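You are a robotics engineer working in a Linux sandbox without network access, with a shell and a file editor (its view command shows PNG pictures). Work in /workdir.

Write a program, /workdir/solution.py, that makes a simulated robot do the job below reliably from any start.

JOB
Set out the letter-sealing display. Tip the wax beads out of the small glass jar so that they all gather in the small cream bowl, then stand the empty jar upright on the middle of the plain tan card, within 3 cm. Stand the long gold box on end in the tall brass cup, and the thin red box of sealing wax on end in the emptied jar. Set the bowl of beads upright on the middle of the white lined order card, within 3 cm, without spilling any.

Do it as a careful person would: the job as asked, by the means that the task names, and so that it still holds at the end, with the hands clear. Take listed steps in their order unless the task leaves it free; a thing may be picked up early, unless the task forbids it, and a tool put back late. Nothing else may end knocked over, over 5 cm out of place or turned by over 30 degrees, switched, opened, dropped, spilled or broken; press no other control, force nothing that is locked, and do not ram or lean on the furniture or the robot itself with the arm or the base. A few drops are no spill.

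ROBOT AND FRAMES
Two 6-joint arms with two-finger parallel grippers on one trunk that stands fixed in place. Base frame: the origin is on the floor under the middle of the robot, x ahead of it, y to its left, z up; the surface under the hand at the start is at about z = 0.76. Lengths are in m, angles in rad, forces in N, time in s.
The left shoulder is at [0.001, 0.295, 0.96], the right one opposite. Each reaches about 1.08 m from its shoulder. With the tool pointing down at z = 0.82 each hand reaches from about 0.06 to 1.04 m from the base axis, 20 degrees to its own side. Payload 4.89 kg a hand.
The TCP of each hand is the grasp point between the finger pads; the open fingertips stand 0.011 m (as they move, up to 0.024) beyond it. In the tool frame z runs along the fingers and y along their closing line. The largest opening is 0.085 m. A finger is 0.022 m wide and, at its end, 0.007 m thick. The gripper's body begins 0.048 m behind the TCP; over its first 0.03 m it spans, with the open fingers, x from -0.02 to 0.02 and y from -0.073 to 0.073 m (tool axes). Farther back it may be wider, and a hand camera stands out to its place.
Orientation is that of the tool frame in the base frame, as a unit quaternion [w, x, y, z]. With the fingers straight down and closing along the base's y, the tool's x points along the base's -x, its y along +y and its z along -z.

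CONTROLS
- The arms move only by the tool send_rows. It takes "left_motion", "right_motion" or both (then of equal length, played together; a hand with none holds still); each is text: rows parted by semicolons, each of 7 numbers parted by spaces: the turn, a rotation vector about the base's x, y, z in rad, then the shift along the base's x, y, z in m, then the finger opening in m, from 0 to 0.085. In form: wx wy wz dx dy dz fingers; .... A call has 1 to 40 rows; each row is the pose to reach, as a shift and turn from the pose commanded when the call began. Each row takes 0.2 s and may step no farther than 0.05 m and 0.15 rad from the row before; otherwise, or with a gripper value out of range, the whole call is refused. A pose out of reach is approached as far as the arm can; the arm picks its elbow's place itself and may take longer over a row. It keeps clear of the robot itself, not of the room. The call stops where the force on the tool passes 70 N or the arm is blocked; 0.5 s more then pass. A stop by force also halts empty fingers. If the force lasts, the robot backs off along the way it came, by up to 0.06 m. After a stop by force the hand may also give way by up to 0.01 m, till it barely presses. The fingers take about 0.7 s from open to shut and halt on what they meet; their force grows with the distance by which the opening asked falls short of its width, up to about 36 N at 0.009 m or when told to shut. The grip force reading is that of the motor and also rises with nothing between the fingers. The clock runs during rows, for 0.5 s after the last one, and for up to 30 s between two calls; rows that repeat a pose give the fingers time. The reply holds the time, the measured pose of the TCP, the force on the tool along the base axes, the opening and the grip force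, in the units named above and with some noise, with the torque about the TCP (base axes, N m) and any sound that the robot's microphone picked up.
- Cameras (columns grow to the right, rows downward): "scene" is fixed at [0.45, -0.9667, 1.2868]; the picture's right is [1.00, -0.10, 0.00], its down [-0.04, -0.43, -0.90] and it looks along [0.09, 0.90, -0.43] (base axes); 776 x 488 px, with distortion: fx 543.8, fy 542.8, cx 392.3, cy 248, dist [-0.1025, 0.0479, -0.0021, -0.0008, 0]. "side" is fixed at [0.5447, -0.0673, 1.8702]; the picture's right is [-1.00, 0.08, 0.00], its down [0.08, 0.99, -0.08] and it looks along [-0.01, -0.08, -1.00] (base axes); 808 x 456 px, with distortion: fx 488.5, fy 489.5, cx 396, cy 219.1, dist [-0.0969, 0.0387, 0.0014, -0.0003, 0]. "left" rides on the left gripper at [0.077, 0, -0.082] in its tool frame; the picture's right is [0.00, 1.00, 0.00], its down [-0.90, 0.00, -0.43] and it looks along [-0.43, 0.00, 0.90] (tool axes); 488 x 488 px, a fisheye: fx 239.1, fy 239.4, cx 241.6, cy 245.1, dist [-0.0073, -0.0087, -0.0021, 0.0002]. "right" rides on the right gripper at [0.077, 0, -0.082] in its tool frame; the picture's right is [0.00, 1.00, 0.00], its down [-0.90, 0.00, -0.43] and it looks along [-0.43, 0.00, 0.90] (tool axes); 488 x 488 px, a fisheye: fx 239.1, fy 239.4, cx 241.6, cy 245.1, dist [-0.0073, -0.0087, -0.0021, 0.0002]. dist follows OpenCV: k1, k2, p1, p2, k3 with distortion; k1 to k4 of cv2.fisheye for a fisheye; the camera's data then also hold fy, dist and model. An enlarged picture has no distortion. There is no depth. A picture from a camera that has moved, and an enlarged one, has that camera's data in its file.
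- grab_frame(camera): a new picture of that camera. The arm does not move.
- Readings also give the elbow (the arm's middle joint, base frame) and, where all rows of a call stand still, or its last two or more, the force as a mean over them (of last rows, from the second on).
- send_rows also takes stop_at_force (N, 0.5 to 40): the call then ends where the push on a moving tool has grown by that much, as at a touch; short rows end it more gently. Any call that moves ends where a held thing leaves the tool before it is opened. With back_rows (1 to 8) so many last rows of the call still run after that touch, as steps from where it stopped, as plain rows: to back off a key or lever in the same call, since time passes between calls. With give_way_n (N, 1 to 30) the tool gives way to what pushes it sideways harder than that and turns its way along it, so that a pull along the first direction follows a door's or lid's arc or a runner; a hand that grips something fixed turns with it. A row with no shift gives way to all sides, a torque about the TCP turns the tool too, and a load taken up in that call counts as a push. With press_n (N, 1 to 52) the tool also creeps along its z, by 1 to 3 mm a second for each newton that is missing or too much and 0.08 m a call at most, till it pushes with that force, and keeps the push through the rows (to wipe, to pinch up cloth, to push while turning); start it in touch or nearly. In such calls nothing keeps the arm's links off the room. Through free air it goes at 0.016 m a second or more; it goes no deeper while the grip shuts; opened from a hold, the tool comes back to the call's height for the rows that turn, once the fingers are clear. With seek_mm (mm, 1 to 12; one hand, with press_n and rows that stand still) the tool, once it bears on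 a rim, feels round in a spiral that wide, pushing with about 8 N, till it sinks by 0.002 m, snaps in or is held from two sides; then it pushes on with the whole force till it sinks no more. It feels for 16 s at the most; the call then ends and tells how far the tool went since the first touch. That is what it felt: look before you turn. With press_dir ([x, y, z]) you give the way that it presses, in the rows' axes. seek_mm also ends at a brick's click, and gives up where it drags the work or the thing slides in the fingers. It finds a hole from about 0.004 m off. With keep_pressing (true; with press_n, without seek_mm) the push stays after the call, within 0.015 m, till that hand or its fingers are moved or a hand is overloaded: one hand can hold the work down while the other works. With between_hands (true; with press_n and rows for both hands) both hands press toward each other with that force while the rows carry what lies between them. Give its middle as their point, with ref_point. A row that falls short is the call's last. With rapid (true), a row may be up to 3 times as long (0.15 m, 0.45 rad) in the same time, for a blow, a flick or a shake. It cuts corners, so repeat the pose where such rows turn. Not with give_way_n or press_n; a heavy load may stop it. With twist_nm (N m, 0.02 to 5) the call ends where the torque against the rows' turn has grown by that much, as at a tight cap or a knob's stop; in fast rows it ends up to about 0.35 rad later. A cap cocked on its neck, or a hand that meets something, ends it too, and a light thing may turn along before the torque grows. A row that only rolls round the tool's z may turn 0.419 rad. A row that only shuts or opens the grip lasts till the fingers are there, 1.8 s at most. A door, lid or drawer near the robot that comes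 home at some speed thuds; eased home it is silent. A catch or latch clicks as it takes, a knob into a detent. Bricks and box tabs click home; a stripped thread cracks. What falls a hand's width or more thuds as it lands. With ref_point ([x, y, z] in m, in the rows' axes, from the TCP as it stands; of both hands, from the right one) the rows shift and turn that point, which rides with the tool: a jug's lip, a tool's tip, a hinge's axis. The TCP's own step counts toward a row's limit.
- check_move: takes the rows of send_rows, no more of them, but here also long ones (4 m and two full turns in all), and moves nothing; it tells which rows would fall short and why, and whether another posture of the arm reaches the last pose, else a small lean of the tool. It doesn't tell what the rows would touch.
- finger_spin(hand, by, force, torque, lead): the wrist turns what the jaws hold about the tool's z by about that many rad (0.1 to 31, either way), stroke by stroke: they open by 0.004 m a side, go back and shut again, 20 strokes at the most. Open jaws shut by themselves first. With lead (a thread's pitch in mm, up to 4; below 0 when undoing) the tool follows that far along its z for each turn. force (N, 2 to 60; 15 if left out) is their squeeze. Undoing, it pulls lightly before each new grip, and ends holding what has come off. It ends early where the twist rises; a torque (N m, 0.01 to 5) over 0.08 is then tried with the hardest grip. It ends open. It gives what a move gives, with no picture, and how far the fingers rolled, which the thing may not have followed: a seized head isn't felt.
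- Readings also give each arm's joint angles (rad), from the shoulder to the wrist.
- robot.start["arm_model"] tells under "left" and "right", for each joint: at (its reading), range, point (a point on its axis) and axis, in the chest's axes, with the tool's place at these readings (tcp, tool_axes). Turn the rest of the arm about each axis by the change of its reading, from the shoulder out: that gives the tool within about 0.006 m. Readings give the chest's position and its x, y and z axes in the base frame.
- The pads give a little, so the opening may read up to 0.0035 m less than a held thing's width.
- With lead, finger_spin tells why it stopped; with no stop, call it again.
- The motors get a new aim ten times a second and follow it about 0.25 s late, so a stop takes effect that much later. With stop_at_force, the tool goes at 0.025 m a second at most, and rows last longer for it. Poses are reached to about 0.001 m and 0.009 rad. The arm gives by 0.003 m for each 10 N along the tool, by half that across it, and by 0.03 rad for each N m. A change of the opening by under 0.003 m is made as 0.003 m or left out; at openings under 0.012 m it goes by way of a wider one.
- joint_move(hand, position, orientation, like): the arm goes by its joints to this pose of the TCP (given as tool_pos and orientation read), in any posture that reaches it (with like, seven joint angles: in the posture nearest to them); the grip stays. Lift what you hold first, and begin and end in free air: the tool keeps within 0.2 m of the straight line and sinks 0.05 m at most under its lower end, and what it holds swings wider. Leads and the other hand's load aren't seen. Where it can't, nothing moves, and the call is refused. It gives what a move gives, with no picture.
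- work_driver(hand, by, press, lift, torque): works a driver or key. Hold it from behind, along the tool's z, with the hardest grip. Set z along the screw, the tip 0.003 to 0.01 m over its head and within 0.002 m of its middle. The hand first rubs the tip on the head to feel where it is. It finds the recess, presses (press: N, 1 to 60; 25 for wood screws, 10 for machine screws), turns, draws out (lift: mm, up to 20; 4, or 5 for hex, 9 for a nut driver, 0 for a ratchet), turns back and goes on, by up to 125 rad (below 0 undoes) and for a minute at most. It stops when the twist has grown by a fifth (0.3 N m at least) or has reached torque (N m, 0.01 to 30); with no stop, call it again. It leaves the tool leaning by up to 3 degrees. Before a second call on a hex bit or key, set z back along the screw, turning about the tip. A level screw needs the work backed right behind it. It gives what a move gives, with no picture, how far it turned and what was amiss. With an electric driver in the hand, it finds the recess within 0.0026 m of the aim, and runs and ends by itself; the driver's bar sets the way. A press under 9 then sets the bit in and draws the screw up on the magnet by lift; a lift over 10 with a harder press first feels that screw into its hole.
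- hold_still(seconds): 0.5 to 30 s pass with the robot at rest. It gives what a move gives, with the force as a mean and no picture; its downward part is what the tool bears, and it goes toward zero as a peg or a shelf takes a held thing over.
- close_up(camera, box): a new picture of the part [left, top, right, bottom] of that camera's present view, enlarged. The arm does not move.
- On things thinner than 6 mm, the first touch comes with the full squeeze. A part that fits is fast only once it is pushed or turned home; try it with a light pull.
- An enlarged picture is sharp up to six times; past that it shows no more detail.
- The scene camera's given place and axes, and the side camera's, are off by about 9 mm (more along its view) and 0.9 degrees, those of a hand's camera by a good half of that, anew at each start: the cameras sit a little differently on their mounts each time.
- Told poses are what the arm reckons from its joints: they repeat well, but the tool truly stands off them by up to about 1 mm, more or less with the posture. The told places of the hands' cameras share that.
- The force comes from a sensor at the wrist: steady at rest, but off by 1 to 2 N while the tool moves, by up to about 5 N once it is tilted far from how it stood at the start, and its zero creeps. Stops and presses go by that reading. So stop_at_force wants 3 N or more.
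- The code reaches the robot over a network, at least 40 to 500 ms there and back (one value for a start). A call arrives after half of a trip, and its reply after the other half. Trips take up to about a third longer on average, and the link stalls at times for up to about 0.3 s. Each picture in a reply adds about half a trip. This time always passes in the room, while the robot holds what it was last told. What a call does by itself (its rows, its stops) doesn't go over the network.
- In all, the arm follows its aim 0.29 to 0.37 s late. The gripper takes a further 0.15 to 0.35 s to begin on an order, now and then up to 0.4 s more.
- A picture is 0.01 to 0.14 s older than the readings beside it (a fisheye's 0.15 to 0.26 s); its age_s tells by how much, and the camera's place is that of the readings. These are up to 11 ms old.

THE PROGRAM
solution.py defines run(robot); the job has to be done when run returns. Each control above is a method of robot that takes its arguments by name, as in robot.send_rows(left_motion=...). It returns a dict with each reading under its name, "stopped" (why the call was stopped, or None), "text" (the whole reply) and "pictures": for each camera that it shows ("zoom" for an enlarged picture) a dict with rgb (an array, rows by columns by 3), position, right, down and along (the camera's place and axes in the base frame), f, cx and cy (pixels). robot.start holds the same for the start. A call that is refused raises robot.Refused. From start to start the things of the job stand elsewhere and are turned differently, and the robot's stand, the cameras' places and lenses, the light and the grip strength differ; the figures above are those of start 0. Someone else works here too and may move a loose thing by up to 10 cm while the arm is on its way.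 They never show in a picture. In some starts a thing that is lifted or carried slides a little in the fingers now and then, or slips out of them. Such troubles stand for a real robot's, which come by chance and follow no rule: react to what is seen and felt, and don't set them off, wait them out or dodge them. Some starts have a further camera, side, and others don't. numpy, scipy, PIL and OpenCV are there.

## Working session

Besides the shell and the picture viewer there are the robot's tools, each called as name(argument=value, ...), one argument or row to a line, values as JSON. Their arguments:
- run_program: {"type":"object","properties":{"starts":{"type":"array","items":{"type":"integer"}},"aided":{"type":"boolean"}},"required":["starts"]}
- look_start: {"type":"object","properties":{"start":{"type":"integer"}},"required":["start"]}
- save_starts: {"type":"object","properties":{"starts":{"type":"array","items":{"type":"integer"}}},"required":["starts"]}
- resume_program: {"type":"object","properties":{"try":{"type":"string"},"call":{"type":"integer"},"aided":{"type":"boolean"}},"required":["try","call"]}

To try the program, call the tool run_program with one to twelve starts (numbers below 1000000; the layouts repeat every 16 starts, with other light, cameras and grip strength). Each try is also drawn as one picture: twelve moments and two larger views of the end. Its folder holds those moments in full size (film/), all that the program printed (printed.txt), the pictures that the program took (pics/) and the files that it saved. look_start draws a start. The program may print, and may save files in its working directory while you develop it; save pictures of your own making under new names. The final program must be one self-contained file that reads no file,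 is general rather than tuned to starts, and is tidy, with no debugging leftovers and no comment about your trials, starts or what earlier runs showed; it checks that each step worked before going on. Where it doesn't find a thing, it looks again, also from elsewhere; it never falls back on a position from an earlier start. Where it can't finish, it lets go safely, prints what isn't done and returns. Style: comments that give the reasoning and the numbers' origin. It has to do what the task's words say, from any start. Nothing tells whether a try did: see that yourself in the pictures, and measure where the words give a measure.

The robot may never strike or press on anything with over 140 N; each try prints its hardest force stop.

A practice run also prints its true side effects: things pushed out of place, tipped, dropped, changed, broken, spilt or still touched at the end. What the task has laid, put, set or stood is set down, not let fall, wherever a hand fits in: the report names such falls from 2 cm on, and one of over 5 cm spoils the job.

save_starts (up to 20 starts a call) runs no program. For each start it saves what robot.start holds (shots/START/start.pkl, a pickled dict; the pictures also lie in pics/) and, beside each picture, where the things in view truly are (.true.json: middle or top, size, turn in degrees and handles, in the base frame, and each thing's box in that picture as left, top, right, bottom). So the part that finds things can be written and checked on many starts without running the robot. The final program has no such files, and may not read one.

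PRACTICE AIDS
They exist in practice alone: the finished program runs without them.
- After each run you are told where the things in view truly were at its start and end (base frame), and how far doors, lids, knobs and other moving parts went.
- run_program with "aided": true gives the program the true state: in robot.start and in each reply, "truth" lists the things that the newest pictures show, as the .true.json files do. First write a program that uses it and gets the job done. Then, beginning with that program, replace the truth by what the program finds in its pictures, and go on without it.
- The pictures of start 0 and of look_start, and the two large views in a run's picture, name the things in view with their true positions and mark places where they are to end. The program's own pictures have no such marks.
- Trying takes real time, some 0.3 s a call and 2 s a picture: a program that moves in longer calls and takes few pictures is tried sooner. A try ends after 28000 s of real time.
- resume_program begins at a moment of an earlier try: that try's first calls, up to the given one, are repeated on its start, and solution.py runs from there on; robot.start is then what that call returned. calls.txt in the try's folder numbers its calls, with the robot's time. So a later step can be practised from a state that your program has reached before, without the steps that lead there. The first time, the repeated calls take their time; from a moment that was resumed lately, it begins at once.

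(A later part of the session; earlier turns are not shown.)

run_program(
  starts=[139,140,141,142,143,144,145,146,147,148,149,150],
  aided=true,
)

```text
start 139: the program ran to its end; ended at 444 s after 229 calls; force stops 0; side effects: none; picture: runs/026_start139/film.png
truly, at the start (base frame, m): wax bead jar middle [0.387, -0.345, 0.802], turned 152.0 degrees; small bowl middle [0.344, -0.031, 0.784], turned 66.0 degrees; kraft card middle [0.5, 0.03, 0.76], turned -93.0 degrees; gold sticker box middle [0.81, -0.04, 0.775], turned 176.0 degrees; brass cup top [0.974, -0.077, 0.764], turned -90.0 degrees; sealing wax box middle [0.812, 0.122, 0.783], turned -90.0 degrees; bead jar top [0.387, -0.345, 0.764], turned 152.0 degrees; order card middle [0.7, -0.205, 0.76], turned -88.0 degrees; sticker pack middle [0.582, 0.232, 0.825], turned -90.0 degrees; sticker pack middle [0.609, 0.234, 0.822], turned -90.0 degrees; sticker pack middle [0.595, 0.245, 0.819], turned -90.0 degrees; sticker pack middle [0.538, 0.255, 0.821], turned -90.0 degrees; sticker pack middle [0.566, 0.248, 0.817], turned -90.0 degrees; sticker pack middle [0.524, 0.25, 0.819], turned -90.0 degrees; sticker pack middle [0.552, 0.263, 0.817], turned -90.0 degrees; sticker pack middle [0.496, 0.245, 0.817], turned -90.0 degrees
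truly, at the end (base frame, m): wax bead jar middle [0.498, 0.03, 0.803], turned 152.0 degrees; small bowl middle [0.699, -0.204, 0.785], turned 30.0 degrees; kraft card middle [0.5, 0.03, 0.76], turned -93.0 degrees; gold sticker box middle [0.983, -0.081, 0.814], turned 65.0 degrees; brass cup top [0.974, -0.077, 0.764], turned -90.0 degrees; sealing wax box middle [0.498, 0.028, 0.819], turned 162.0 degrees; bead jar top [0.498, 0.03, 0.765], turned 152.0 degrees; order card middle [0.7, -0.205, 0.76], turned -88.0 degrees; wrapping cloth middle [0.339, -0.581, 0.76], its own corners [[0.183, -0.422, 0.761], [0.181, -0.725, 0.761], [0.485, -0.733, 0.761], [0.487, -0.431, 0.761]], 100% lying open; postal scale tare button middle [0.529, -0.655, 0.779], slid to -0.0 (shut 0.0, open 0.002)
truly, parts that move: stamp frame slides from 0 (shut) to 14 (open) mm: -0 at the start, -0 to -0 on the way, -0 at the end; postal scale tare button slides from 0 (shut) to 2 (open) mm: -0 at the start, -0 to -0 on the way, -0 at the end; top pink notebook cover turns from 0 (shut) to 180 (open) degrees: -0 at the start, -0 to -0 on the way, -0 at the end

start 140: the program ran to its end; ended at 459 s after 244 calls; force stops 0; side effects: none; picture: runs/026_start140/film.png
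truly, at the start (base frame, m): wax bead jar middle [0.277, -0.183, 0.802], turned 46.0 degrees; small bowl middle [0.291, -0.044, 0.784], turned 16.0 degrees; kraft card middle [0.5, 0.08, 0.76], turned -93.0 degrees; gold sticker box middle [0.817, 0.133, 0.775], turned -92.0 degrees; brass cup top [0.974, -0.027, 0.764], turned -90.0 degrees; sealing wax box middle [0.812, 0.172, 0.783], turned -90.0 degrees; bead jar top [0.277, -0.183, 0.764], turned 46.0 degrees; order card middle [0.7, -0.155, 0.76], turned -88.0 degrees; sticker pack middle [0.582, 0.282, 0.825], turned -90.0 degrees; sticker pack middle [0.524, 0.3, 0.819], turned -90.0 degrees; sticker pack middle [0.538, 0.305, 0.821], turned -90.0 degrees; sticker pack middle [0.609, 0.284, 0.822], turned -90.0 degrees; sticker pack middle [0.496, 0.295, 0.817], turned -90.0 degrees; sticker pack middle [0.566, 0.298, 0.817], turned -90.0 degrees; sticker pack middle [0.595, 0.295, 0.819], turned -90.0 degrees; sticker pack middle [0.552, 0.313, 0.817], turned -90.0 degrees
truly, at the end (base frame, m): wax bead jar middle [0.5, 0.08, 0.803], turned -17.0 degrees; small bowl middle [0.699, -0.155, 0.785], turned -31.0 degrees; kraft card middle [0.5, 0.08, 0.76], turned -93.0 degrees; gold sticker box middle [0.98, -0.025, 0.814], turned 101.0 degrees; brass cup top [0.974, -0.027, 0.764], turned -90.0 degrees; sealing wax box middle [0.5, 0.08, 0.819], turned 162.0 degrees; bead jar top [0.5, 0.08, 0.765], turned -17.0 degrees; order card middle [0.7, -0.155, 0.76], turned -88.0 degrees; wrapping cloth middle [0.339, -0.531, 0.76], its own corners [[0.183, -0.372, 0.761], [0.181, -0.675, 0.761], [0.485, -0.683, 0.761], [0.487, -0.381, 0.761]], 100% lying open; postal scale tare button middle [0.529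, -0.605, 0.779], slid to -0.0 (shut 0.0, open 0.002); sticker pack middle [0.496, 0.295, 0.817], turned -90.0 degrees; sticker pack middle [0.524, 0.3, 0.819], turned -90.0 degrees; sticker pack middle [0.538, 0.305, 0.821], turned -90.0 degrees; sticker pack middle [0.552, 0.313, 0.817], turned -90.0 degrees
truly, parts that move: stamp frame slides from 0 (shut) to 14 (open) mm: -0 at the start, -0 to -0 on the way, -0 at the end; postal scale tare button slides from 0 (shut) to 2 (open) mm: -0 at the start, -0 to -0 on the way, -0 at the end

start 141: the program ran to its end; ended at 430 s after 239 calls; force stops 0; side effects: none; picture: runs/026_start141/film.png
truly, at the start (base frame, m): wax bead jar middle [0.266, -0.093, 0.802], turned 160.0 degrees; small bowl middle [0.38, -0.084, 0.784], turned -2.0 degrees; kraft card middle [0.5, 0.08, 0.76], turned -93.0 degrees; gold sticker box middle [0.817, 0.133, 0.775], turned -92.0 degrees; brass cup top [0.974, -0.027, 0.764], turned -90.0 degrees; sealing wax box middle [0.812, 0.172, 0.783], turned -90.0 degrees; bead jar top [0.266, -0.093, 0.764], turned 160.0 degrees; order card middle [0.7, -0.155, 0.76], turned -88.0 degrees; sticker pack middle [0.582, 0.282, 0.825], turned -90.0 degrees; sticker pack middle [0.609, 0.284, 0.822], turned -90.0 degrees; sticker pack middle [0.595, 0.295, 0.819], turned -90.0 degrees; sticker pack middle [0.566, 0.298, 0.817], turned -90.0 degrees; sticker pack middle [0.538, 0.305, 0.821], turned -90.0 degrees; sticker pack middle [0.552, 0.313, 0.817], turned -90.0 degrees; sticker pack middle [0.524, 0.3, 0.819], turned -90.0 degrees; gift tag box middle [0.705, 0.215, 0.793], turned -92.0 degrees
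truly, at the end (base frame, m): wax bead jar middle [0.499, 0.08, 0.803], turned 170.0 degrees; small bowl middle [0.701, -0.153, 0.785], turned -27.0 degrees; kraft card middle [0.5, 0.08, 0.76], turned -93.0 degrees; gold sticker box middle [0.978, -0.019, 0.814], turned 144.0 degrees; brass cup top [0.974, -0.027, 0.764], turned -90.0 degrees; sealing wax box middle [0.498, 0.079, 0.819], turned -162.0 degrees; bead jar top [0.499, 0.08, 0.765], turned 170.0 degrees; order card middle [0.7, -0.155, 0.76], turned -88.0 degrees; wrapping cloth middle [0.339, -0.531, 0.76], its own corners [[0.183, -0.372, 0.761], [0.181, -0.675, 0.761], [0.485, -0.683, 0.761], [0.487, -0.381, 0.761]], 100% lying open; postal scale tare button middle [0.529, -0.605, 0.779], slid to -0.0 (shut 0.0, open 0.002); sticker pack middle [0.496, 0.295, 0.817], turned -90.0 degrees; sticker pack middle [0.524, 0.3, 0.819], turned -90.0 degrees; sticker pack middle [0.538, 0.305, 0.821], turned -90.0 degrees; sticker pack middle [0.552, 0.313, 0.817], turned -90.0 degrees
truly, parts that move: stamp frame slides from 0 (shut) to 14 (open) mm: -0 at the start, -0 to -0 on the way, -0 at the end; postal scale tare button slides from 0 (shut) to 2 (open) mm: -0 at the start, -0 to -0 on the way, -0 at the end

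start 142: the program ran to its end; ended at 517 s after 260 calls; force stops 0; side effects: none; picture: runs/026_start142/film.png
truly, at the start (base frame, m): wax bead jar middle [0.468, -0.075, 0.802], turned 6.0 degrees; small bowl middle [0.341, -0.002, 0.784], turned -25.0 degrees; kraft card middle [0.55, 0.13, 0.76], turned -93.0 degrees; gold sticker box middle [0.859, 0.02, 0.775], turned -179.0 degrees; brass cup top [0.951, -0.032, 0.764], turned 179.0 degrees; sealing wax box middle [0.862, 0.222, 0.783], turned -90.0 degrees; bead jar top [0.468, -0.075, 0.764], turned 6.0 degrees; order card middle [0.75, -0.105, 0.76], turned -88.0 degrees; sticker pack middle [0.632, 0.332, 0.825], turned -90.0 degrees; sticker pack middle [0.574, 0.35, 0.819], turned -90.0 degrees; sticker pack middle [0.588, 0.355, 0.821], turned -90.0 degrees; sticker pack middle [0.546, 0.345, 0.817], turned -90.0 degrees; sticker pack middle [0.659, 0.334, 0.822], turned -90.0 degrees; sticker pack middle [0.616, 0.348, 0.817], turned -90.0 degrees; sticker pack middle [0.645, 0.345, 0.819], turned -90.0 degrees; sticker pack middle [0.602, 0.363, 0.817], turned -90.0 degrees
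truly, at the end (base frame, m): wax bead jar middle [0.549, 0.13, 0.803], turned 98.0 degrees; small bowl middle [0.752, -0.102, 0.785], turned -58.0 degrees; kraft card middle [0.55, 0.13, 0.76], turned -93.0 degrees; gold sticker box middle [0.955, -0.037, 0.814], turned 42.0 degrees; brass cup top [0.951, -0.032, 0.764], turned 179.0 degrees; sealing wax box middle [0.549, 0.13, 0.819], turned -162.0 degrees; bead jar top [0.549, 0.13, 0.765], turned 98.0 degrees; order card middle [0.75, -0.105, 0.76], turned -88.0 degrees; wrapping cloth middle [0.389, -0.481, 0.76], its own corners [[0.233, -0.322, 0.761], [0.231, -0.625, 0.761], [0.535, -0.633, 0.761], [0.537, -0.331, 0.761]], 100% lying open; sticker pack middle [0.546, 0.345, 0.817], turned -90.0 degrees; sticker pack middle [0.574, 0.35, 0.819], turned -90.0 degrees; postal scale tare button middle [0.579, -0.555, 0.779], slid to -0.0 (shut 0.0, open 0.002); sticker pack middle [0.588, 0.355, 0.821], turned -90.0 degrees; sticker pack middle [0.602, 0.363, 0.817], turned -90.0 degrees
truly, parts that move: postal scale tare button slides from 0 (shut) to 2 (open) mm: -0 at the start, -0 to -0 on the way, -0 at the end; stamp frame slides from 0 (shut) to 14 (open) mm: -0 at the start, -0 to -0 on the way, -0 at the end
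Mishap: the left arm stopped: stopped in row 9 (left hand): the force on the tool changed by as much as was asked; the commanded pose now lies on the row's line, as far along as the tool got
Mishap: the left arm stopped: stopped in row 14 (left hand): the force on the tool changed by as much as was asked; the commanded pose now lies on the row's line, as far along as the tool got
Mishap: the left arm stopped: stopped in row 14 (left hand): the held thing left the tool; the commanded pose is now the measured one

start 143: the program ran to its end; ended at 409 s after 228 calls; force stops 0; side effects: none; picture: runs/026_start143/film.png
truly, at the start (base frame, m): wax bead jar middle [0.402, -0.22, 0.802], turned 37.0 degrees; small bowl middle [0.294, 0.041, 0.784], turned -77.0 degrees; kraft card middle [0.5, 0.13, 0.76], turned -93.0 degrees; gold sticker box middle [0.817, 0.183, 0.775], turned -92.0 degrees; brass cup top [0.974, 0.023, 0.764], turned -90.0 degrees; sealing wax box middle [0.804, 0.065, 0.783], turned -4.0 degrees; bead jar top [0.402, -0.22, 0.764], turned 37.0 degrees; order card middle [0.7, -0.105, 0.76], turned -88.0 degrees; sticker pack middle [0.582, 0.332, 0.825], turned -90.0 degrees; sticker pack middle [0.609, 0.334, 0.822], turned -90.0 degrees; sticker pack middle [0.595, 0.345, 0.819], turned -90.0 degrees; sticker pack middle [0.566, 0.348, 0.817], turned -90.0 degrees; sticker pack middle [0.538, 0.355, 0.821], turned -90.0 degrees; sticker pack middle [0.552, 0.363, 0.817], turned -90.0 degrees; sticker pack middle [0.524, 0.35, 0.819], turned -90.0 degrees; gift tag box middle [0.705, 0.265, 0.793], turned -92.0 degrees
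truly, at the end (base frame, m): wax bead jar middle [0.501, 0.128, 0.803], turned -179.0 degrees; small bowl middle [0.7, -0.104, 0.785], turned -125.0 degrees; kraft card middle [0.5, 0.13, 0.76], turned -93.0 degrees; gold sticker box middle [0.977, 0.027, 0.814], turned 138.0 degrees; brass cup top [0.974, 0.023, 0.764], turned -90.0 degrees; sealing wax box middle [0.501, 0.129, 0.819], turned -6.0 degrees; bead jar top [0.501, 0.128, 0.765], turned -179.0 degrees; order card middle [0.7, -0.105, 0.76], turned -88.0 degrees; wrapping cloth middle [0.339, -0.481, 0.76], its own corners [[0.183, -0.322, 0.761], [0.181, -0.625, 0.761], [0.485, -0.633, 0.761], [0.487, -0.331, 0.761]], 100% lying open; sticker pack middle [0.496, 0.345, 0.817], turned -90.0 degrees; postal scale tare button middle [0.529, -0.555, 0.779], slid to -0.0 (shut 0.0, open 0.002); sticker pack middle [0.524, 0.35, 0.819], turned -90.0 degrees; sticker pack middle [0.538, 0.355, 0.821], turned -90.0 degrees; sticker pack middle [0.552, 0.363, 0.817], turned -90.0 degrees; sticker pack middle [0.566, 0.348, 0.817], turned -90.0 degrees; sticker pack middle [0.582, 0.332, 0.825], turned -90.0 degrees
truly, parts that move: stamp frame slides from 0 (shut) to 14 (open) mm: -0 at the start, -0 to -0 on the way, -0 at the end; postal scale tare button slides from 0 (shut) to 2 (open) mm: -0 at the start, -0 to -0 on the way, -0 at the end

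start 144: the program ran to its end; ended at 445 s after 240 calls; force stops 0; side effects: none; picture: runs/026_start144/film.png
truly, at the start (base frame, m): wax bead jar middle [0.408, -0.303, 0.802], turned 60.0 degrees; small bowl middle [0.336, -0.167, 0.784], turned 78.0 degrees; kraft card middle [0.55, 0.03, 0.76], turned -93.0 degrees; gold sticker box middle [0.867, 0.083, 0.775], turned -92.0 degrees; brass cup top [1.024, -0.077, 0.764], turned -90.0 degrees; sealing wax box middle [0.887, -0.027, 0.783], turned 8.0 degrees; bead jar top [0.408, -0.303, 0.764], turned 60.0 degrees; order card middle [0.75, -0.205, 0.76], turned -88.0 degrees; sticker pack middle [0.632, 0.232, 0.825], turned -90.0 degrees; sticker pack middle [0.546, 0.245, 0.817], turned -90.0 degrees; sticker pack middle [0.574, 0.25, 0.819], turned -90.0 degrees; sticker pack middle [0.588, 0.255, 0.821], turned -90.0 degrees; sticker pack middle [0.659, 0.234, 0.822], turned -90.0 degrees; sticker pack middle [0.616, 0.248, 0.817], turned -90.0 degrees; sticker pack middle [0.645, 0.245, 0.819], turned -90.0 degrees; sticker pack middle [0.602, 0.263, 0.817], turned -90.0 degrees
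truly, at the end (base frame, m): wax bead jar middle [0.55, 0.03, 0.803], turned 45.0 degrees; small bowl middle [0.75, -0.204, 0.785], turned 28.0 degrees; kraft card middle [0.55, 0.03, 0.76], turned -93.0 degrees; gold sticker box middle [1.029, -0.077, 0.814], turned 90.0 degrees; brass cup top [1.024, -0.077, 0.764], turned -90.0 degrees; sealing wax box middle [0.551, 0.028, 0.819], turned 30.0 degrees; bead jar top [0.55, 0.03, 0.765], turned 45.0 degrees; order card middle [0.75, -0.205, 0.76], turned -88.0 degrees; wrapping cloth middle [0.389, -0.581, 0.76], its own corners [[0.233, -0.422, 0.761], [0.231, -0.725, 0.761], [0.535, -0.733, 0.761], [0.537, -0.431, 0.761]], 100% lying open
truly, parts that move: postal scale tare button slides from 0 (shut) to 2 (open) mm: -0 at the start, -0 to -0 on the way, -0 at the end; stamp frame slides from 0 (shut) to 14 (open) mm: -0 at the start, -0 to -0 on the way, -0 at the end

start 145: the program ran to its end; ended at 428 s after 244 calls; force stops 0; side effects: none; picture: runs/026_start145/film.png
truly, at the start (base frame, m): wax bead jar middle [0.372, -0.21, 0.802], turned 49.0 degrees; small bowl middle [0.371, 0.079, 0.784], turned 124.0 degrees; kraft card middle [0.5, 0.08, 0.76], turned -93.0 degrees; gold sticker box middle [0.817, 0.133, 0.775], turned -92.0 degrees; brass cup top [0.974, -0.027, 0.764], turned -90.0 degrees; sealing wax box middle [0.812, 0.172, 0.783], turned -90.0 degrees; bead jar top [0.372, -0.21, 0.764], turned 49.0 degrees; order card middle [0.7, -0.155, 0.76], turned -88.0 degrees; sticker pack middle [0.582, 0.282, 0.825], turned -90.0 degrees; paste pot lid middle [0.77, -0.45, 0.787], turned -90.0 degrees; small print middle [0.694, -0.32, 0.761],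 its own corners [[0.625, -0.278, 0.76], [0.628, -0.367, 0.76], [0.763, -0.363, 0.76], [0.76, -0.273, 0.76]], 100% lying open; sticker pack middle [0.538, 0.305, 0.821], turned -90.0 degrees; sticker pack middle [0.524, 0.3, 0.819], turned -90.0 degrees; sticker pack middle [0.496, 0.295, 0.817], turned -90.0 degrees; sticker pack middle [0.566, 0.298, 0.817], turned -90.0 degrees; sticker pack middle [0.609, 0.284, 0.822], turned -90.0 degrees
truly, at the end (base frame, m): wax bead jar middle [0.5, 0.079, 0.803], turned 32.0 degrees; small bowl middle [0.699, -0.156, 0.785], turned 101.0 degrees; kraft card middle [0.5, 0.08, 0.76], turned -93.0 degrees; gold sticker box middle [0.98, -0.027, 0.814], turned 90.0 degrees; brass cup top [0.974, -0.027, 0.764], turned -90.0 degrees; sealing wax box middle [0.5, 0.079, 0.819], turned 162.0 degrees; bead jar top [0.5, 0.079, 0.765], turned 32.0 degrees; order card middle [0.7, -0.155, 0.76], turned -88.0 degrees; wrapping cloth middle [0.339, -0.531, 0.76], its own corners [[0.183, -0.372, 0.761], [0.181, -0.675, 0.761], [0.485, -0.683, 0.761], [0.487, -0.381, 0.761]], 100% lying open; postal scale tare button middle [0.529, -0.605, 0.779], slid to -0.0 (shut 0.0, open 0.002); sticker pack middle [0.496, 0.295, 0.817], turned -90.0 degrees; sticker pack middle [0.524, 0.3, 0.819], turned -90.0 degrees; sticker pack middle [0.538, 0.305, 0.821], turned -90.0 degrees; sticker pack middle [0.552, 0.313, 0.817], turned -90.0 degrees
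truly, parts that move: stamp frame slides from 0 (shut) to 14 (open) mm: -0 at the start, -0 to -0 on the way, -0 at the end; postal scale tare button slides from 0 (shut) to 2 (open) mm: -0 at the start, -0 to -0 on the way, -0 at the end

start 146: the program ran to its end; ended at 442 s after 241 calls; force stops 0; side effects: none; picture: runs/026_start146/film.png
truly, at the start (base frame, m): wax bead jar middle [0.375, -0.347, 0.802], turned -123.0 degrees; small bowl middle [0.337, -0.056, 0.784], turned -24.0 degrees; kraft card middle [0.5, 0.03, 0.76], turned -93.0 degrees; gold sticker box middle [0.817, 0.083, 0.775], turned -92.0 degrees; brass cup top [0.974, -0.077, 0.764], turned -90.0 degrees; sealing wax box middle [0.812, 0.122, 0.783], turned -90.0 degrees; bead jar top [0.375, -0.347, 0.764], turned -123.0 degrees; order card middle [0.7, -0.205, 0.76], turned -88.0 degrees; sticker pack middle [0.496, 0.245, 0.817], turned -90.0 degrees; sticker pack middle [0.524, 0.25, 0.819], turned -90.0 degrees; sticker pack middle [0.538, 0.255, 0.821], turned -90.0 degrees; sticker pack middle [0.582, 0.232, 0.825], turned -90.0 degrees; sticker pack middle [0.566, 0.248, 0.817], turned -90.0 degrees; sticker pack middle [0.552, 0.263, 0.817], turned -90.0 degrees; ink pad middle [0.54, -0.23, 0.768], turned -90.0 degrees; sticker pack middle [0.609, 0.234, 0.822], turned -90.0 degrees
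truly, at the end (base frame, m): wax bead jar middle [0.499, 0.032, 0.803], turned -122.0 degrees; small bowl middle [0.7, -0.204, 0.785], turned -72.0 degrees; kraft card middle [0.5, 0.03, 0.76], turned -93.0 degrees; gold sticker box middle [0.981, -0.076, 0.814], turned 90.0 degrees; brass cup top [0.974, -0.077, 0.764], turned -90.0 degrees; sealing wax box middle [0.5, 0.031, 0.819], turned 162.0 degrees; bead jar top [0.499, 0.032, 0.765], turned -122.0 degrees; order card middle [0.7, -0.205, 0.76], turned -88.0 degrees; wrapping cloth middle [0.339, -0.581, 0.76], its own corners [[0.183, -0.422, 0.761], [0.181, -0.725, 0.761], [0.485, -0.733, 0.761], [0.487, -0.431, 0.761]], 100% lying open; postal scale tare button middle [0.529, -0.655, 0.779], slid to -0.0 (shut 0.0, open 0.002)
truly, parts that move: stamp frame slides from 0 (shut) to 14 (open) mm: -0 at the start, -0 to -0 on the way, -0 at the end; postal scale tare button slides from 0 (shut) to 2 (open) mm: -0 at the start, -0 to -0 on the way, -0 at the end; top pink notebook cover turns from 0 (shut) to 180 (open) degrees: -0 at the start, -0 to -0 on the way, -0 at the end; tape drawer slides from 0 (shut) to 300 (open) mm: 0 at the start, 0 to 0 on the way, 0 at the end

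start 147: the program ran to its end; ended at 410 s after 219 calls; force stops 0; side effects: none; picture: runs/026_start147/film.png
truly, at the start (base frame, m): wax bead jar middle [0.398, -0.371, 0.802], turned -176.0 degrees; small bowl middle [0.376, -0.196, 0.784], turned -156.0 degrees; kraft card middle [0.55, -0.02, 0.76], turned -93.0 degrees; gold sticker box middle [0.87, -0.053, 0.775], turned 6.0 degrees; brass cup top [1.024, -0.127, 0.764], turned -90.0 degrees; sealing wax box middle [0.862, 0.072, 0.783], turned -90.0 degrees; bead jar top [0.398, -0.371, 0.764], turned -176.0 degrees; order card middle [0.75, -0.255, 0.76], turned -88.0 degrees; sticker pack middle [0.632, 0.182, 0.825], turned -90.0 degrees; sticker pack middle [0.546, 0.195, 0.817], turned -90.0 degrees; sticker pack middle [0.574, 0.2, 0.819], turned -90.0 degrees; sticker pack middle [0.588, 0.205, 0.821], turned -90.0 degrees; sticker pack middle [0.616, 0.198, 0.817], turned -90.0 degrees; sticker pack middle [0.659, 0.184, 0.822], turned -90.0 degrees; sticker pack middle [0.602, 0.213, 0.817], turned -90.0 degrees; sticker pack middle [0.645, 0.195, 0.819], turned -90.0 degrees
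truly, at the end (base frame, m): wax bead jar middle [0.551, -0.021, 0.803], turned -168.0 degrees; small bowl middle [0.748, -0.254, 0.785], turned 157.0 degrees; kraft card middle [0.55, -0.02, 0.76], turned -93.0 degrees; gold sticker box middle [1.03, -0.127, 0.814], turned 101.0 degrees; brass cup top [1.024, -0.127, 0.764], turned -90.0 degrees; sealing wax box middle [0.551, -0.021, 0.819], turned -150.0 degrees; bead jar top [0.551, -0.021, 0.765], turned -168.0 degrees; order card middle [0.75, -0.255, 0.76], turned -88.0 degrees; wrapping cloth middle [0.389, -0.631, 0.76], its own corners [[0.233, -0.472, 0.761], [0.231, -0.775, 0.761], [0.535, -0.783, 0.761], [0.537, -0.481, 0.761]], 100% lying open
truly, parts that move: postal scale tare button slides from 0 (shut) to 2 (open) mm: -0 at the start, -0 to -0 on the way, -0 at the end; stamp frame slides from 0 (shut) to 14 (open) mm: -0 at the start, -0 to -0 on the way, -0 at the end; top pink notebook cover turns from 0 (shut) to 180 (open) degrees: -0 at the start, -0 to -0 on the way, -0 at the end

start 148: the program ran to its end; ended at 564 s after 253 calls; force stops 0; side effects: none; picture: runs/026_start148/film.png
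truly, at the start (base frame, m): wax bead jar middle [0.332, -0.214, 0.802], turned -44.0 degrees; small bowl middle [0.315, -0.095, 0.784], turned 96.0 degrees; kraft card middle [0.5, 0.08, 0.76], turned -93.0 degrees; gold sticker box middle [0.817, 0.133, 0.775], turned -92.0 degrees; sealing wax box middle [0.812, 0.172, 0.783], turned -90.0 degrees; bead jar top [0.332, -0.214, 0.764], turned -44.0 degrees; order card middle [0.7, -0.155, 0.76], turned -88.0 degrees; sticker pack middle [0.582, 0.282, 0.825], turned -90.0 degrees; sticker pack middle [0.609, 0.284, 0.822], turned -90.0 degrees; sticker pack middle [0.538, 0.305, 0.821], turned -90.0 degrees; sticker pack middle [0.524, 0.3, 0.819], turned -90.0 degrees; sticker pack middle [0.496, 0.295, 0.817], turned -90.0 degrees; sticker pack middle [0.566, 0.298, 0.817], turned -90.0 degrees; sticker pack middle [0.595, 0.295, 0.819], turned -90.0 degrees; sticker pack middle [0.552, 0.313, 0.817], turned -90.0 degrees; backing card middle [0.54, -0.31, 0.761], turned -92.0 degrees
truly, at the end (base frame, m): wax bead jar middle [0.5, 0.078, 0.803], turned -68.0 degrees; small bowl middle [0.701, -0.154, 0.785], turned 60.0 degrees; kraft card middle [0.5, 0.08, 0.76], turned -93.0 degrees; gold sticker box middle [0.98, -0.027, 0.814], turned 90.0 degrees; brass cup top [0.974, -0.027, 0.764], turned -90.0 degrees; sealing wax box middle [0.502, 0.077, 0.819], turned 174.0 degrees; bead jar top [0.5, 0.078, 0.765], turned -68.0 degrees; order card middle [0.7, -0.155, 0.76], turned -88.0 degrees; wrapping cloth middle [0.339, -0.531, 0.76], its own corners [[0.183, -0.372, 0.761], [0.181, -0.675, 0.761], [0.485, -0.683, 0.761], [0.487, -0.381, 0.761]], 100% lying open; postal scale tare button middle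 [0.529, -0.605, 0.779], slid to -0.0 (shut 0.0, open 0.002); sticker pack middle [0.496, 0.295, 0.817], turned -90.0 degrees; sticker pack middle [0.524, 0.3, 0.819], turned -90.0 degrees; sticker pack middle [0.538, 0.305, 0.821], turned -90.0 degrees; sticker pack middle [0.552, 0.313, 0.817], turned -90.0 degrees
truly, parts that move: stamp frame slides from 0 (shut) to 14 (open) mm: -0 at the start, -0 to -0 on the way, -0 at the end; postal scale tare button slides from 0 (shut) to 2 (open) mm: -0 at the start, -0 to -0 on the way, -0 at the end

start 149: the program ran to its end; ended at 455 s after 248 calls; force stops 0; side effects: none; picture: runs/026_start149/film.png
truly, at the start (base frame, m): wax bead jar middle [0.357, -0.213, 0.802], turned -75.0 degrees; small bowl middle [0.346, 0.091, 0.784], turned -26.0 degrees; kraft card middle [0.5, 0.18, 0.76], turned -93.0 degrees; gold sticker box middle [0.817, 0.233, 0.775], turned -92.0 degrees; brass cup top [0.974, 0.073, 0.764], turned -90.0 degrees; sealing wax box middle [0.812, 0.272, 0.783], turned -90.0 degrees; bead jar top [0.357, -0.213, 0.764], turned -75.0 degrees; order card middle [0.7, -0.055, 0.76], turned -88.0 degrees; sticker pack middle [0.582, 0.382, 0.825], turned -90.0 degrees; sticker pack middle [0.609, 0.384, 0.822], turned -90.0 degrees; sticker pack middle [0.595, 0.395, 0.819], turned -90.0 degrees; sticker pack middle [0.566, 0.398, 0.817], turned -90.0 degrees; sticker pack middle [0.538, 0.405, 0.821], turned -90.0 degrees; sticker pack middle [0.524, 0.4, 0.819], turned -90.0 degrees; greeting card box middle [0.683, 0.221, 0.793], turned -90.0 degrees; sticker pack middle [0.552, 0.413, 0.817], turned -90.0 degrees
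truly, at the end (base frame, m): wax bead jar middle [0.498, 0.181, 0.803], turned -172.0 degrees; small bowl middle [0.7, -0.055, 0.785], turned -68.0 degrees; kraft card middle [0.5, 0.18, 0.76], turned -93.0 degrees; gold sticker box middle [0.979, 0.075, 0.814], turned 114.0 degrees; brass cup top [0.974, 0.073, 0.764], turned -90.0 degrees; sealing wax box middle [0.499, 0.18, 0.819], turned -6.0 degrees; bead jar top [0.498, 0.181, 0.765], turned -172.0 degrees; order card middle [0.7, -0.055, 0.76], turned -88.0 degrees; sticker pack middle [0.496, 0.395, 0.817], turned -90.0 degrees; sticker pack middle [0.524, 0.4, 0.819], turned -90.0 degrees; sticker pack middle [0.538, 0.405, 0.821], turned -90.0 degrees; wrapping cloth middle [0.339, -0.431, 0.76], its own corners [[0.183, -0.272, 0.761], [0.181, -0.575, 0.761], [0.485, -0.583, 0.761], [0.487, -0.281, 0.761]], 100% lying open; sticker pack middle [0.552, 0.413, 0.817], turned -90.0 degrees; postal scale tare button middle [0.529, -0.505, 0.779], slid to -0.0 (shut 0.0, open 0.002); sticker pack middle [0.566, 0.398, 0.817], turned -90.0 degrees; sticker pack middle [0.582, 0.382, 0.825], turned -90.0 degrees
truly, parts that move: postal scale tare button slides from 0 (shut) to 2 (open) mm: -0 at the start, -0 to -0 on the way, -0 at the end; stamp frame slides from 0 (shut) to 14 (open) mm: -0 at the start, -0 to -0 on the way, -0 at the end; second small drawer slides from 0 (shut) to 50 (open) mm: 0 at the start, 0 to 0 on the way, 0 at the end

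start 150: the program ran to its end; ended at 431 s after 229 calls; force stops 0; side effects: none; picture: runs/026_start150/film.png
truly, at the start (base frame, m): wax bead jar middle [0.382, -0.141, 0.802], turned -137.0 degrees; small bowl middle [0.321, 0.156, 0.784], turned 63.0 degrees; kraft card middle [0.5, 0.18, 0.76], turned -93.0 degrees; gold sticker box middle [0.816, 0.125, 0.775], turned -169.0 degrees; brass cup top [0.974, 0.073, 0.764], turned -90.0 degrees; sealing wax box middle [0.812, 0.272, 0.783], turned -90.0 degrees; bead jar top [0.382, -0.141, 0.764], turned -137.0 degrees; order card middle [0.7, -0.055, 0.76], turned -88.0 degrees; ink pad middle [0.54, -0.08, 0.768], turned -90.0 degrees; backing card middle [0.54, -0.21, 0.761], turned -92.0 degrees; sticker pack middle [0.496, 0.395, 0.817], turned -90.0 degrees; sticker pack middle [0.524, 0.4, 0.819], turned -90.0 degrees; sticker pack middle [0.538, 0.405, 0.821], turned -90.0 degrees; sticker pack middle [0.582, 0.382, 0.825], turned -90.0 degrees; sticker pack middle [0.566, 0.398, 0.817], turned -90.0 degrees; sticker pack middle [0.552, 0.413, 0.817], turned -90.0 degrees
truly, at the end (base frame, m): wax bead jar middle [0.502, 0.183, 0.803], turned 115.0 degrees; small bowl middle [0.699, -0.054, 0.785], turned 28.0 degrees; kraft card middle [0.5, 0.18, 0.76], turned -93.0 degrees; gold sticker box middle [0.98, 0.074, 0.814], turned -78.0 degrees; brass cup top [0.974, 0.073, 0.764], turned -90.0 degrees; sealing wax box middle [0.504, 0.18, 0.819], turned -162.0 degrees; bead jar top [0.502, 0.183, 0.765], turned 115.0 degrees; order card middle [0.7, -0.055, 0.76], turned -88.0 degrees; sticker pack middle [0.496, 0.395, 0.817], turned -90.0 degrees; sticker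 pack middle [0.524, 0.4, 0.819], turned -90.0 degrees; sticker pack middle [0.538, 0.405, 0.821], turned -90.0 degrees; wrapping cloth middle [0.339, -0.431, 0.76], its own corners [[0.183, -0.272, 0.761], [0.181, -0.575, 0.761], [0.485, -0.583, 0.761], [0.487, -0.281, 0.761]], 100% lying open; sticker pack middle [0.552, 0.413, 0.817], turned -90.0 degrees; postal scale tare button middle [0.529, -0.505, 0.779], slid to -0.0 (shut 0.0, open 0.002); sticker pack middle [0.566, 0.398, 0.817], turned -90.0 degrees; sticker pack middle [0.582, 0.382, 0.825], turned -90.0 degrees
truly, parts that move: postal scale tare button slides from 0 (shut) to 2 (open) mm: -0 at the start, -0 to -0 on the way, -0 at the end; stamp frame slides from 0 (shut) to 14 (open) mm: -0 at the start, -0 to -0 on the way, -0 at the end; second small drawer slides from 0 (shut) to 50 (open) mm: 0 at the start, 0 to 0 on the way, 0 at the end
```

```bash
cd /workdir && grep -c . runs/026_start*/log.txt; grep -H -E "TROUBLE|JAM|SOUND" runs/02[56]_start*/log.txt | cut -c1-220; cat runs/026_start142/log.txt | cut -c1-200
```

```text
runs/026_start139/log.txt:127
runs/026_start140/log.txt:137
runs/026_start141/log.txt:134
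runs/026_start142/log.txt:157
runs/026_start143/log.txt:127
runs/026_start144/log.txt:138
runs/026_start145/log.txt:136
runs/026_start146/log.txt:133
runs/026_start147/log.txt:121
runs/026_start148/log.txt:141
runs/026_start149/log.txt:137
runs/026_start150/log.txt:125
runs/025_start139/log.txt:#133 t268 TROUBLE the cup isn't under the gold box
runs/025_start139/log.txt:#140 t273 TROUBLE the cup isn't under the gold box
runs/025_start139/log.txt:#191 t358 TROUBLE the cup isn't under the gold box
runs/025_start139/log.txt:#198 t364 TROUBLE the cup isn't under the gold box
runs/026_start142/log.txt:#110 t244 TROUBLE the left arm stopped: stopped in row 9 (left hand): the force on the tool changed by as much as was asked; the commanded pose now lies on the row's line, as far along as the to
runs/026_start142/log.txt:#119 t261 TROUBLE the left arm stopped: stopped in row 14 (left hand): the force on the tool changed by as much as was asked; the commanded pose now lies on the row's line, as far along as the t
runs/026_start142/log.txt:#133 t287 SOUND heard: thud
runs/026_start142/log.txt:#133 t287 TROUBLE the left arm stopped: stopped in row 14 (left hand): the held thing left the tool; the commanded pose is now the measured one
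#58 t104 found jar [ 0.468  -0.0745  0.8025] err[0.0 0.5 0.5] tilt 0 s1.00
#58 t104 found bowl [ 0.3411 -0.0018  0.7845] err[0.1 0.2 0.5] tilt 0 s1.00
#58 t104 found cup [ 0.9512 -0.0323  0.764 ] err[0.2 -0.3 0.0] tilt None s1.00
#58 t104 found tan card [0.5489 0.1301 0.7605] err[-1.1 0.1 0.5] tilt 0 s1.00
#58 t104 found order card [ 0.7509 -0.105   0.7605] err[0.9 -0.0 0.5] tilt 0 s1.00
#58 t104 found gold box [0.8579 0.0199 0.7755] err[-1.1 -0.1 0.5] tilt 0 s1.00
#58 t104 found red box [0.8609 0.2219 0.783 ] err[-1.1 -0.1 0.0] tilt 0 s1.00
#58 t104 grasp jar cost 1.13 right head -156 lean 60 open 0.085 [ 0.4726 -0.0725  0.812 ]
#63 t138 spot jar [ 0.4687 -0.0748  0.8025] err[0.7 0.2 0.5] tilt 0 s1.00
#63 t138 spot bowl [ 0.3436 -0.003   0.7845] err[2.6 -1.0 0.5] tilt 0 s1.00
#66 t141 spot jar [ 0.4689 -0.0747  0.8025] err[0.9 0.3 0.5] tilt 0 s1.00
#66 t141 spot bowl [ 0.3436 -0.003   0.7845] err[2.6 -1.0 0.5] tilt 0 s1.00
#68 t148 width 0.0636 21.8
#70 t149 held glass jar [ 0.4679 -0.0755  0.8011] err[-0.1 -0.5 -0.9] tilt 0/1 d2.3 turn 0.7
#73 t153 held glass jar [ 0.4677 -0.0757  0.8234] err[-0.3 0.3 -0.6] tilt 0/1 d0.2 turn 0.1
#73 t153 spot bowl [ 0.3437 -0.0031  0.7845] err[2.7 -1.1 0.5] tilt 0 s1.00
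#73 t153 aim bowl 0.6691 168.0000
#76 t157 held glass jar [ 0.4465 -0.0243  0.8267] err[0.5 -0.3 -1.3] tilt 1/0 d0.1 turn 0.2
#76 t157 spot bowl [ 0.3421 -0.0025  0.7845] err[1.1 -0.5 0.5] tilt 0 s1.00
#79 t163 held glass jar [ 0.4168 -0.0181  0.8421] err[0.8 -0.1 -0.9] tilt 46/45 d0.3 turn 0.2
#79 t163 spot bowl [ 0.3419 -0.0019  0.7845] err[0.9 0.1 0.5] tilt 0 s1.00
#85 t189 held glass jar [ 0.4478 -0.0242  0.8264] err[0.8 -0.2 -1.6] tilt 1/0 d0.3 turn 0.1
#85 t189 spot tan card [0.5236 0.1391 0.7605] err[-26.4 9.1 0.5] tilt 0 s0.03
#85 t189 aim tan card 0.4495 300.0000
#88 t196 held glass jar [0.4606 0.0771 0.8251] err[0.6 0.1 -1.9] tilt 1/0 d1.1 turn 0.1
#88 t196 spot tan card [ 0.3539 -0.0709  0.7605] err[-196.1 -200.9 0.5] tilt 0 s0.00
#91 t202 held glass jar [0.5481 0.1308 0.8251] err[0.1 -0.2 -1.9] tilt 1/1 d0.2 turn 0.3
#91 t202 spot tan card [0.7139 0.0331 0.7605] err[163.9 -96.9 0.5] tilt 0 s0.00
#91 t202 hang 0.0000 0
#94 t210 STOP send_rows stopped in row 12 (right hand): the force on the tool changed by as much as
#94 t210 down -0.0017 [ 1.8 -0.4  0.5] [-0.02  0.1  -0.12]
#96 t211 low glass jar [0.5488 0.1302 0.8018] err[-0.2 0.2 -1.2] tilt 0
#97 t213 released 0.0853 0.0850
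#101 t220 spot jar [0.5481 0.1297 0.8025] err[-0.9 -0.3 -0.5] tilt 0 s1.00
#101 t220 beads jar 0.0000
#101 t220 spot tan card [0.5501 0.1296 0.7605] err[0.1 -0.4 0.5] tilt 0 s1.00
#101 t220 grasp gold box cost 6.70 left head -90 lean 29 open 0.052 [0.8578 0.0679 0.7934]
#106 t236 spot gold box [0.8577 0.0198 0.7755] err[-1.3 -0.2 0.5] tilt 0 s1.00
#106 t236 spot cup [ 0.951  -0.0331  0.764 ] err[-0.0 -1.1 -46.0] tilt 0 s1.00
#106 t236 spot red box [0.8939 0.0569 0.783 ] err[31.9 -165.1 0.0] tilt 0 s0.00
#109 t240 spot gold box [0.8576 0.0201 0.7755] err[-1.4 0.1 0.5] tilt 0 s1.00
#109 t240 spot cup [ 0.951  -0.0332  0.764 ] err[0.0 -1.2 -46.0] tilt 0 s1.00
#109 t240 spot red box [0.8979 0.0569 0.783 ] err[35.9 -165.1 0.0] tilt 0 s0.00
#110 t244 STOP send_rows stopped in row 9 (left hand): the force on the tool changed by as much as w
#110 t244 TROUBLE the left arm stopped: stopped in row 9 (left hand): the force on the tool changed by as much as was asked; the commanded pose now lies on the row's line, as far along as the tool got
#111 t247 grasp gold box cost 8.09 left head -89 lean 29 open 0.052 [0.8572 0.0641 0.7934]
#115 t252 spot gold box [0.8577 0.02   0.7755] err[-1.3 0.0 0.5] tilt 0 s1.00
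#115 t252 spot cup [ 0.951  -0.0328  0.764 ] err[-0.0 -0.8 -46.0] tilt 0 s1.00
#115 t252 spot red box [0.8537 0.0781 0.767 ] err[-8.3 -143.9 -16.0] tilt 0 s0.02
#118 t256 spot gold box [0.8577 0.02   0.7755] err[-1.3 0.0 0.5] tilt 0 s1.00
#118 t256 spot cup [ 0.9513 -0.0335  0.764 ] err[0.3 -1.5 -46.0] tilt 0 s1.00
#118 t256 spot red box [0.8919 0.0569 0.783 ] err[29.9 -165.1 0.0] tilt 0 s0.00
#119 t261 STOP send_rows stopped in row 14 (left hand): the force on the tool changed by as much as 
#119 t261 TROUBLE the left arm stopped: stopped in row 14 (left hand): the force on the tool changed by as much as was asked; the commanded pose now lies on the row's line, as far along as the tool go
#120 t264 grasp gold box cost 9.19 left head -89 lean 29 open 0.052 [0.8571 0.068  0.7984]
#124 t270 spot gold box [0.8579 0.02   0.7755] err[-1.1 0.0 0.5] tilt 0 s1.00
#124 t270 spot cup [ 0.9511 -0.0328  0.764 ] err[0.1 -0.8 -46.0] tilt 0 s1.00
#124 t270 spot red box [0.8537 0.0772 0.767 ] err[-8.3 -144.8 -16.0] tilt 0 s0.02
#127 t274 spot gold box [0.8578 0.0202 0.7755] err[-1.2 0.2 0.5] tilt 0 s1.00
#127 t274 spot cup [ 0.9514 -0.0333  0.764 ] err[0.4 -1.3 -46.0] tilt 0 s1.00
#127 t274 spot red box [0.8545 0.0762 0.767 ] err[-7.5 -145.8 -16.0] tilt 0 s0.01
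#129 t281 width 0.0376 21.7
#132 t282 zoom  s1.57 panel 0.00
#132 t282 held gold box [0.8565 0.0194 0.7751] err[-1.5 -0.6 0.1] tilt 0/0 d1.3 turn 0.7
#133 t287 STOP send_rows stopped in row 14 (left hand): the held thing left the tool; the commanded 
#133 t287 SOUND heard: thud
#133 t287 TROUBLE the left arm stopped: stopped in row 14 (left hand): the held thing left the tool; the commanded pose is now the measured one
#135 t288 mishap gold box [0.8571 0.0326 0.8903] err[0.1 5.6 115.3] tilt 0
#135 t288 width 0.0276 0.1 [0.8563 0.0818 0.9136]
#137 t291 released 0.0428 0.0430
#141 t299 seek gold box [0.856  0.0271 0.7755] err[-1.0 0.1 0.5] tilt 0 s1.00
#141 t299 grasp gold box cost 7.21 left head -89 lean 29 open 0.046 [0.8552 0.0751 0.7934]
#145 t308 spot gold box [0.8562 0.0271 0.7755] err[-0.8 0.1 0.5] tilt 0 s1.00
#145 t308 spot cup [ 0.951  -0.0329  0.764 ] err[-0.0 -0.9 -46.0] tilt 0 s1.00
#145 t308 spot red box [0.8507 0.098  0.767 ] err[-11.3 -124.0 -16.0] tilt 0 s0.02
#148 t312 spot gold box [0.856  0.0274 0.7755] err[-1.0 0.4 0.5] tilt 0 s1.00
#148 t312 spot cup [ 0.9512 -0.0333  0.764 ] err[0.2 -1.3 -46.0] tilt 0 s1.00
#148 t312 spot red box [0.8535 0.074  0.767 ] err[-8.5 -148.0 -16.0] tilt 0 s0.02
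#150 t319 width 0.0376 21.8
#153 t320 zoom  s1.76 panel 0.00
#153 t320 held gold box [0.8559 0.0262 0.7752] err[-1.1 -0.8 0.2] tilt 0/0 d1.0 turn 0.0
#157 t326 zoom  s1.48 panel 37.59
#157 t326 held gold box [0.8553 0.0416 0.8914] err[-0.7 -0.4 0.4] tilt 0/1 d0.6 turn 1.4
#157 t326 spot cup [ 0.9506 -0.0327  0.764 ] err[-0.4 -0.7 0.0] tilt None s1.00
#157 t326 aim cup 0.9233 132.0000
#161 t333 zoom  s1.34 panel 37.59
#161 t333 held gold box [ 0.8847 -0.0046  0.9512] err[-0.3 -0.6 0.2] tilt 54/54 d0.4 turn 1.3
#161 t333 spot cup [0.923  0.1049 0.764 ] err[-28.0 136.9 -46.0] tilt 0 s0.06
#165 t340 zoom  s1.51 panel 37.59
#165 t340 held gold box [ 0.956  -0.038   0.9291] err[-0.0 -0.0 0.1] tilt 89/89 d0.1 turn 0.3
#165 t340 spot cup [ 0.9518 -0.0324  0.764 ] err[0.8 -0.4 -46.0] tilt 0 s1.00
#165 t340 hang 0.0084 0
#168 t351 down 0.0000 [-3.1 -1.   0.1] [ 0.13 -0.17  0.49]
#170 t352 low gold box [ 0.9553 -0.0368  0.8224] err[-0.7 1.2 -0.6] tilt 90
#171 t354 released 0.0436 0.0430
#175 t366 spot cup [ 0.9499 -0.0326  0.764 ] err[-1.1 -0.6 -46.0] tilt 0 s1.00
#175 t366 end gold box NONE s1.00
#175 t366 grasp red box cost 3.15 right head -0 lean 36 open 0.028 [0.8289 0.222  0.8043]
#180 t384 spot red box [0.8614 0.2211 0.783 ] err[-0.6 -0.9 0.0] tilt 0 s1.00
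#183 t388 spot red box [0.8615 0.2204 0.783 ] err[-0.5 -1.6 0.0] tilt 0 s1.00
#185 t394 width 0.0140 21.9
#188 t395 zoom  s1.11 panel 0.00
#188 t395 held red box [0.8611 0.2202 0.7828] err[-0.9 -0.8 -0.2] tilt 0/1 d1.0 turn 1.6
#192 t401 zoom  s1.13 panel 9.39
#192 t401 held red box [0.8434 0.2194 0.8971] err[-1.6 -0.6 0.1] tilt 0/1 d0.0 turn 0.3
#192 t401 spot jar [0.7451 0.0467 0.8025] err[196.1 -83.3 -0.5] tilt 0 s0.00
#192 t401 aim jar 1.4970 288.0000
#196 t406 zoom  s1.16 panel 9.39
#196 t406 held red box [0.7427 0.1849 0.918 ] err[-1.3 -1.1 1.0] tilt 34/34 d1.0 turn 1.0
#196 t406 spot jar [0.6756 0.1488 0.8025] err[126.6 18.8 -0.5] tilt 0 s0.18
#200 t411 zoom  s1.18 panel 9.39
#200 t411 held red box [0.6391 0.1532 0.924 ] err[-0.9 -0.8 1.0] tilt 66/65 d0.7 turn 0.7
#200 t411 spot jar [0.548  0.1293 0.8025] err[-1.0 -0.7 -0.5] tilt 0 s1.00
#204 t416 zoom  s1.13 panel 9.39
#204 t416 held red box [0.5486 0.1282 0.9177] err[-0.4 -0.8 0.7] tilt 91/91 d0.5 turn 0.4
#204 t416 spot jar [0.5478 0.1299 0.8025] err[-1.2 -0.1 -0.5] tilt 0 s1.00
#204 t416 hang 0.0135 0
#207 t426 down 0.0000 [-1.2 -0.3 -2.5] [ 0.26 -0.03 -0.2 ]
#209 t427 low red box [0.5481 0.1297 0.8315] err[-0.9 -0.3 0.5] tilt 91
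#210 t429 released 0.0192 0.0190
#214 t438 spot jar [0.5481 0.1292 0.8025] err[-0.9 -0.8 -0.5] tilt 0 s1.00
#214 t438 end red box NONE s0.95
#214 t438 grasp bowl cost 0.27 right head -60 lean 13 open 0.022 [ 0.3684 -0.0478  0.808 ]
#218 t447 spot bowl [ 0.341  -0.0034  0.7845] err[-0.0 -1.4 0.5] tilt 0 s1.00
#218 t447 spot jar [ 0.3431 -0.0358  0.8025] err[-205.9 -165.8 -0.5] tilt 0 s0.00
#221 t451 spot bowl [ 0.3409 -0.003   0.7845] err[-0.1 -1.0 0.5] tilt 0 s1.00
#221 t451 spot jar [ 0.3351 -0.0438  0.8025] err[-213.9 -173.8 -0.5] tilt 0 s0.00
#223 t457 width 0.0040 18.9
#225 t458 held cream bowl [ 0.3407 -0.0043  0.7854] err[-0.3 -1.3 1.4] tilt 0/0 d0.5 turn 0.1
#228 t462 held cream bowl [ 0.3409 -0.0045  0.8064] err[-0.1 -0.5 0.4] tilt 0/0 d0.1 turn 0.0
#228 t462 spot order card [ 0.6119 -0.124   0.7605] err[-138.1 -19.0 0.5] tilt 0 s0.00
#228 t462 aim order card 0.1835 264.0000
#231 t467 held cream bowl [ 0.4554 -0.0298  0.8272] err[0.4 -0.8 0.2] tilt 0/0 d0.2 turn 0.1
#231 t467 spot order card [ 0.6072 -0.132   0.7605] err[-142.8 -27.0 0.5] tilt 0 s0.05
#234 t471 held cream bowl [ 0.5541 -0.0539  0.8273] err[0.1 -0.9 0.3] tilt 0/0 d0.2 turn 0.3
#234 t471 spot order card [ 0.5919 -0.26    0.7605] err[-158.1 -155.0 0.5] tilt 0 s0.00
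#237 t476 held cream bowl [ 0.6543 -0.079   0.8262] err[1.3 -1.0 1.2] tilt 2/0 d1.7 turn 0.8
#237 t476 spot order card [ 0.7495 -0.1059  0.7605] err[-0.5 -0.9 0.5] tilt 0 s1.00
#240 t480 held cream bowl [ 0.7535 -0.1059  0.8015] err[0.5 -2.9 2.5] tilt 2/0 d5.5 turn 0.1
#240 t480 spot order card [ 0.7503 -0.1055  0.7605] err[0.3 -0.5 0.5] tilt 0 s1.00
#240 t480 aim order card 0.0691 264.0000
#240 t480 hang 0.0000 0
#243 t486 STOP send_rows stopped in row 8 (right hand): the force on the tool changed by as much as 
#243 t486 down 0.0028 [ 0.  -0.2 -2. ] [-0.05  0.04 -0.01]
#245 t487 low cream bowl [ 0.7514 -0.1049  0.7884] err[0.4 -2.9 2.4] tilt 2
#246 t489 released 0.0220 0.0220
#250 t497 spot bowl [ 0.7551 -0.1028  0.7845] err[3.1 -0.8 -0.5] tilt 0 s1.00
#250 t497 beads bowl 0.8659
#250 t497 spot order card [ 0.7502 -0.1057  0.7605] err[0.2 -0.7 0.5] tilt 0 s1.00
#253 t503 spot cup [ 0.9519 -0.0333  0.764 ] err[0.9 -1.3 -46.0] tilt 0 s1.00
#253 t503 end gold box NONE s1.00
#256 t508 spot jar [0.5496 0.1296 0.8025] err[0.6 -0.4 -0.5] tilt 0 s1.00
#256 t508 end red box NONE s1.00
#259 t512 spot jar [0.5495 0.1295 0.8025] err[0.5 -0.5 -0.5] tilt 0 s1.00
#259 t512 beads jar 0.0748
#259 t512 spot tan card [0.5509 0.1296 0.7605] err[0.9 -0.4 0.5] tilt 0 s1.00
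#260 t517 end
```

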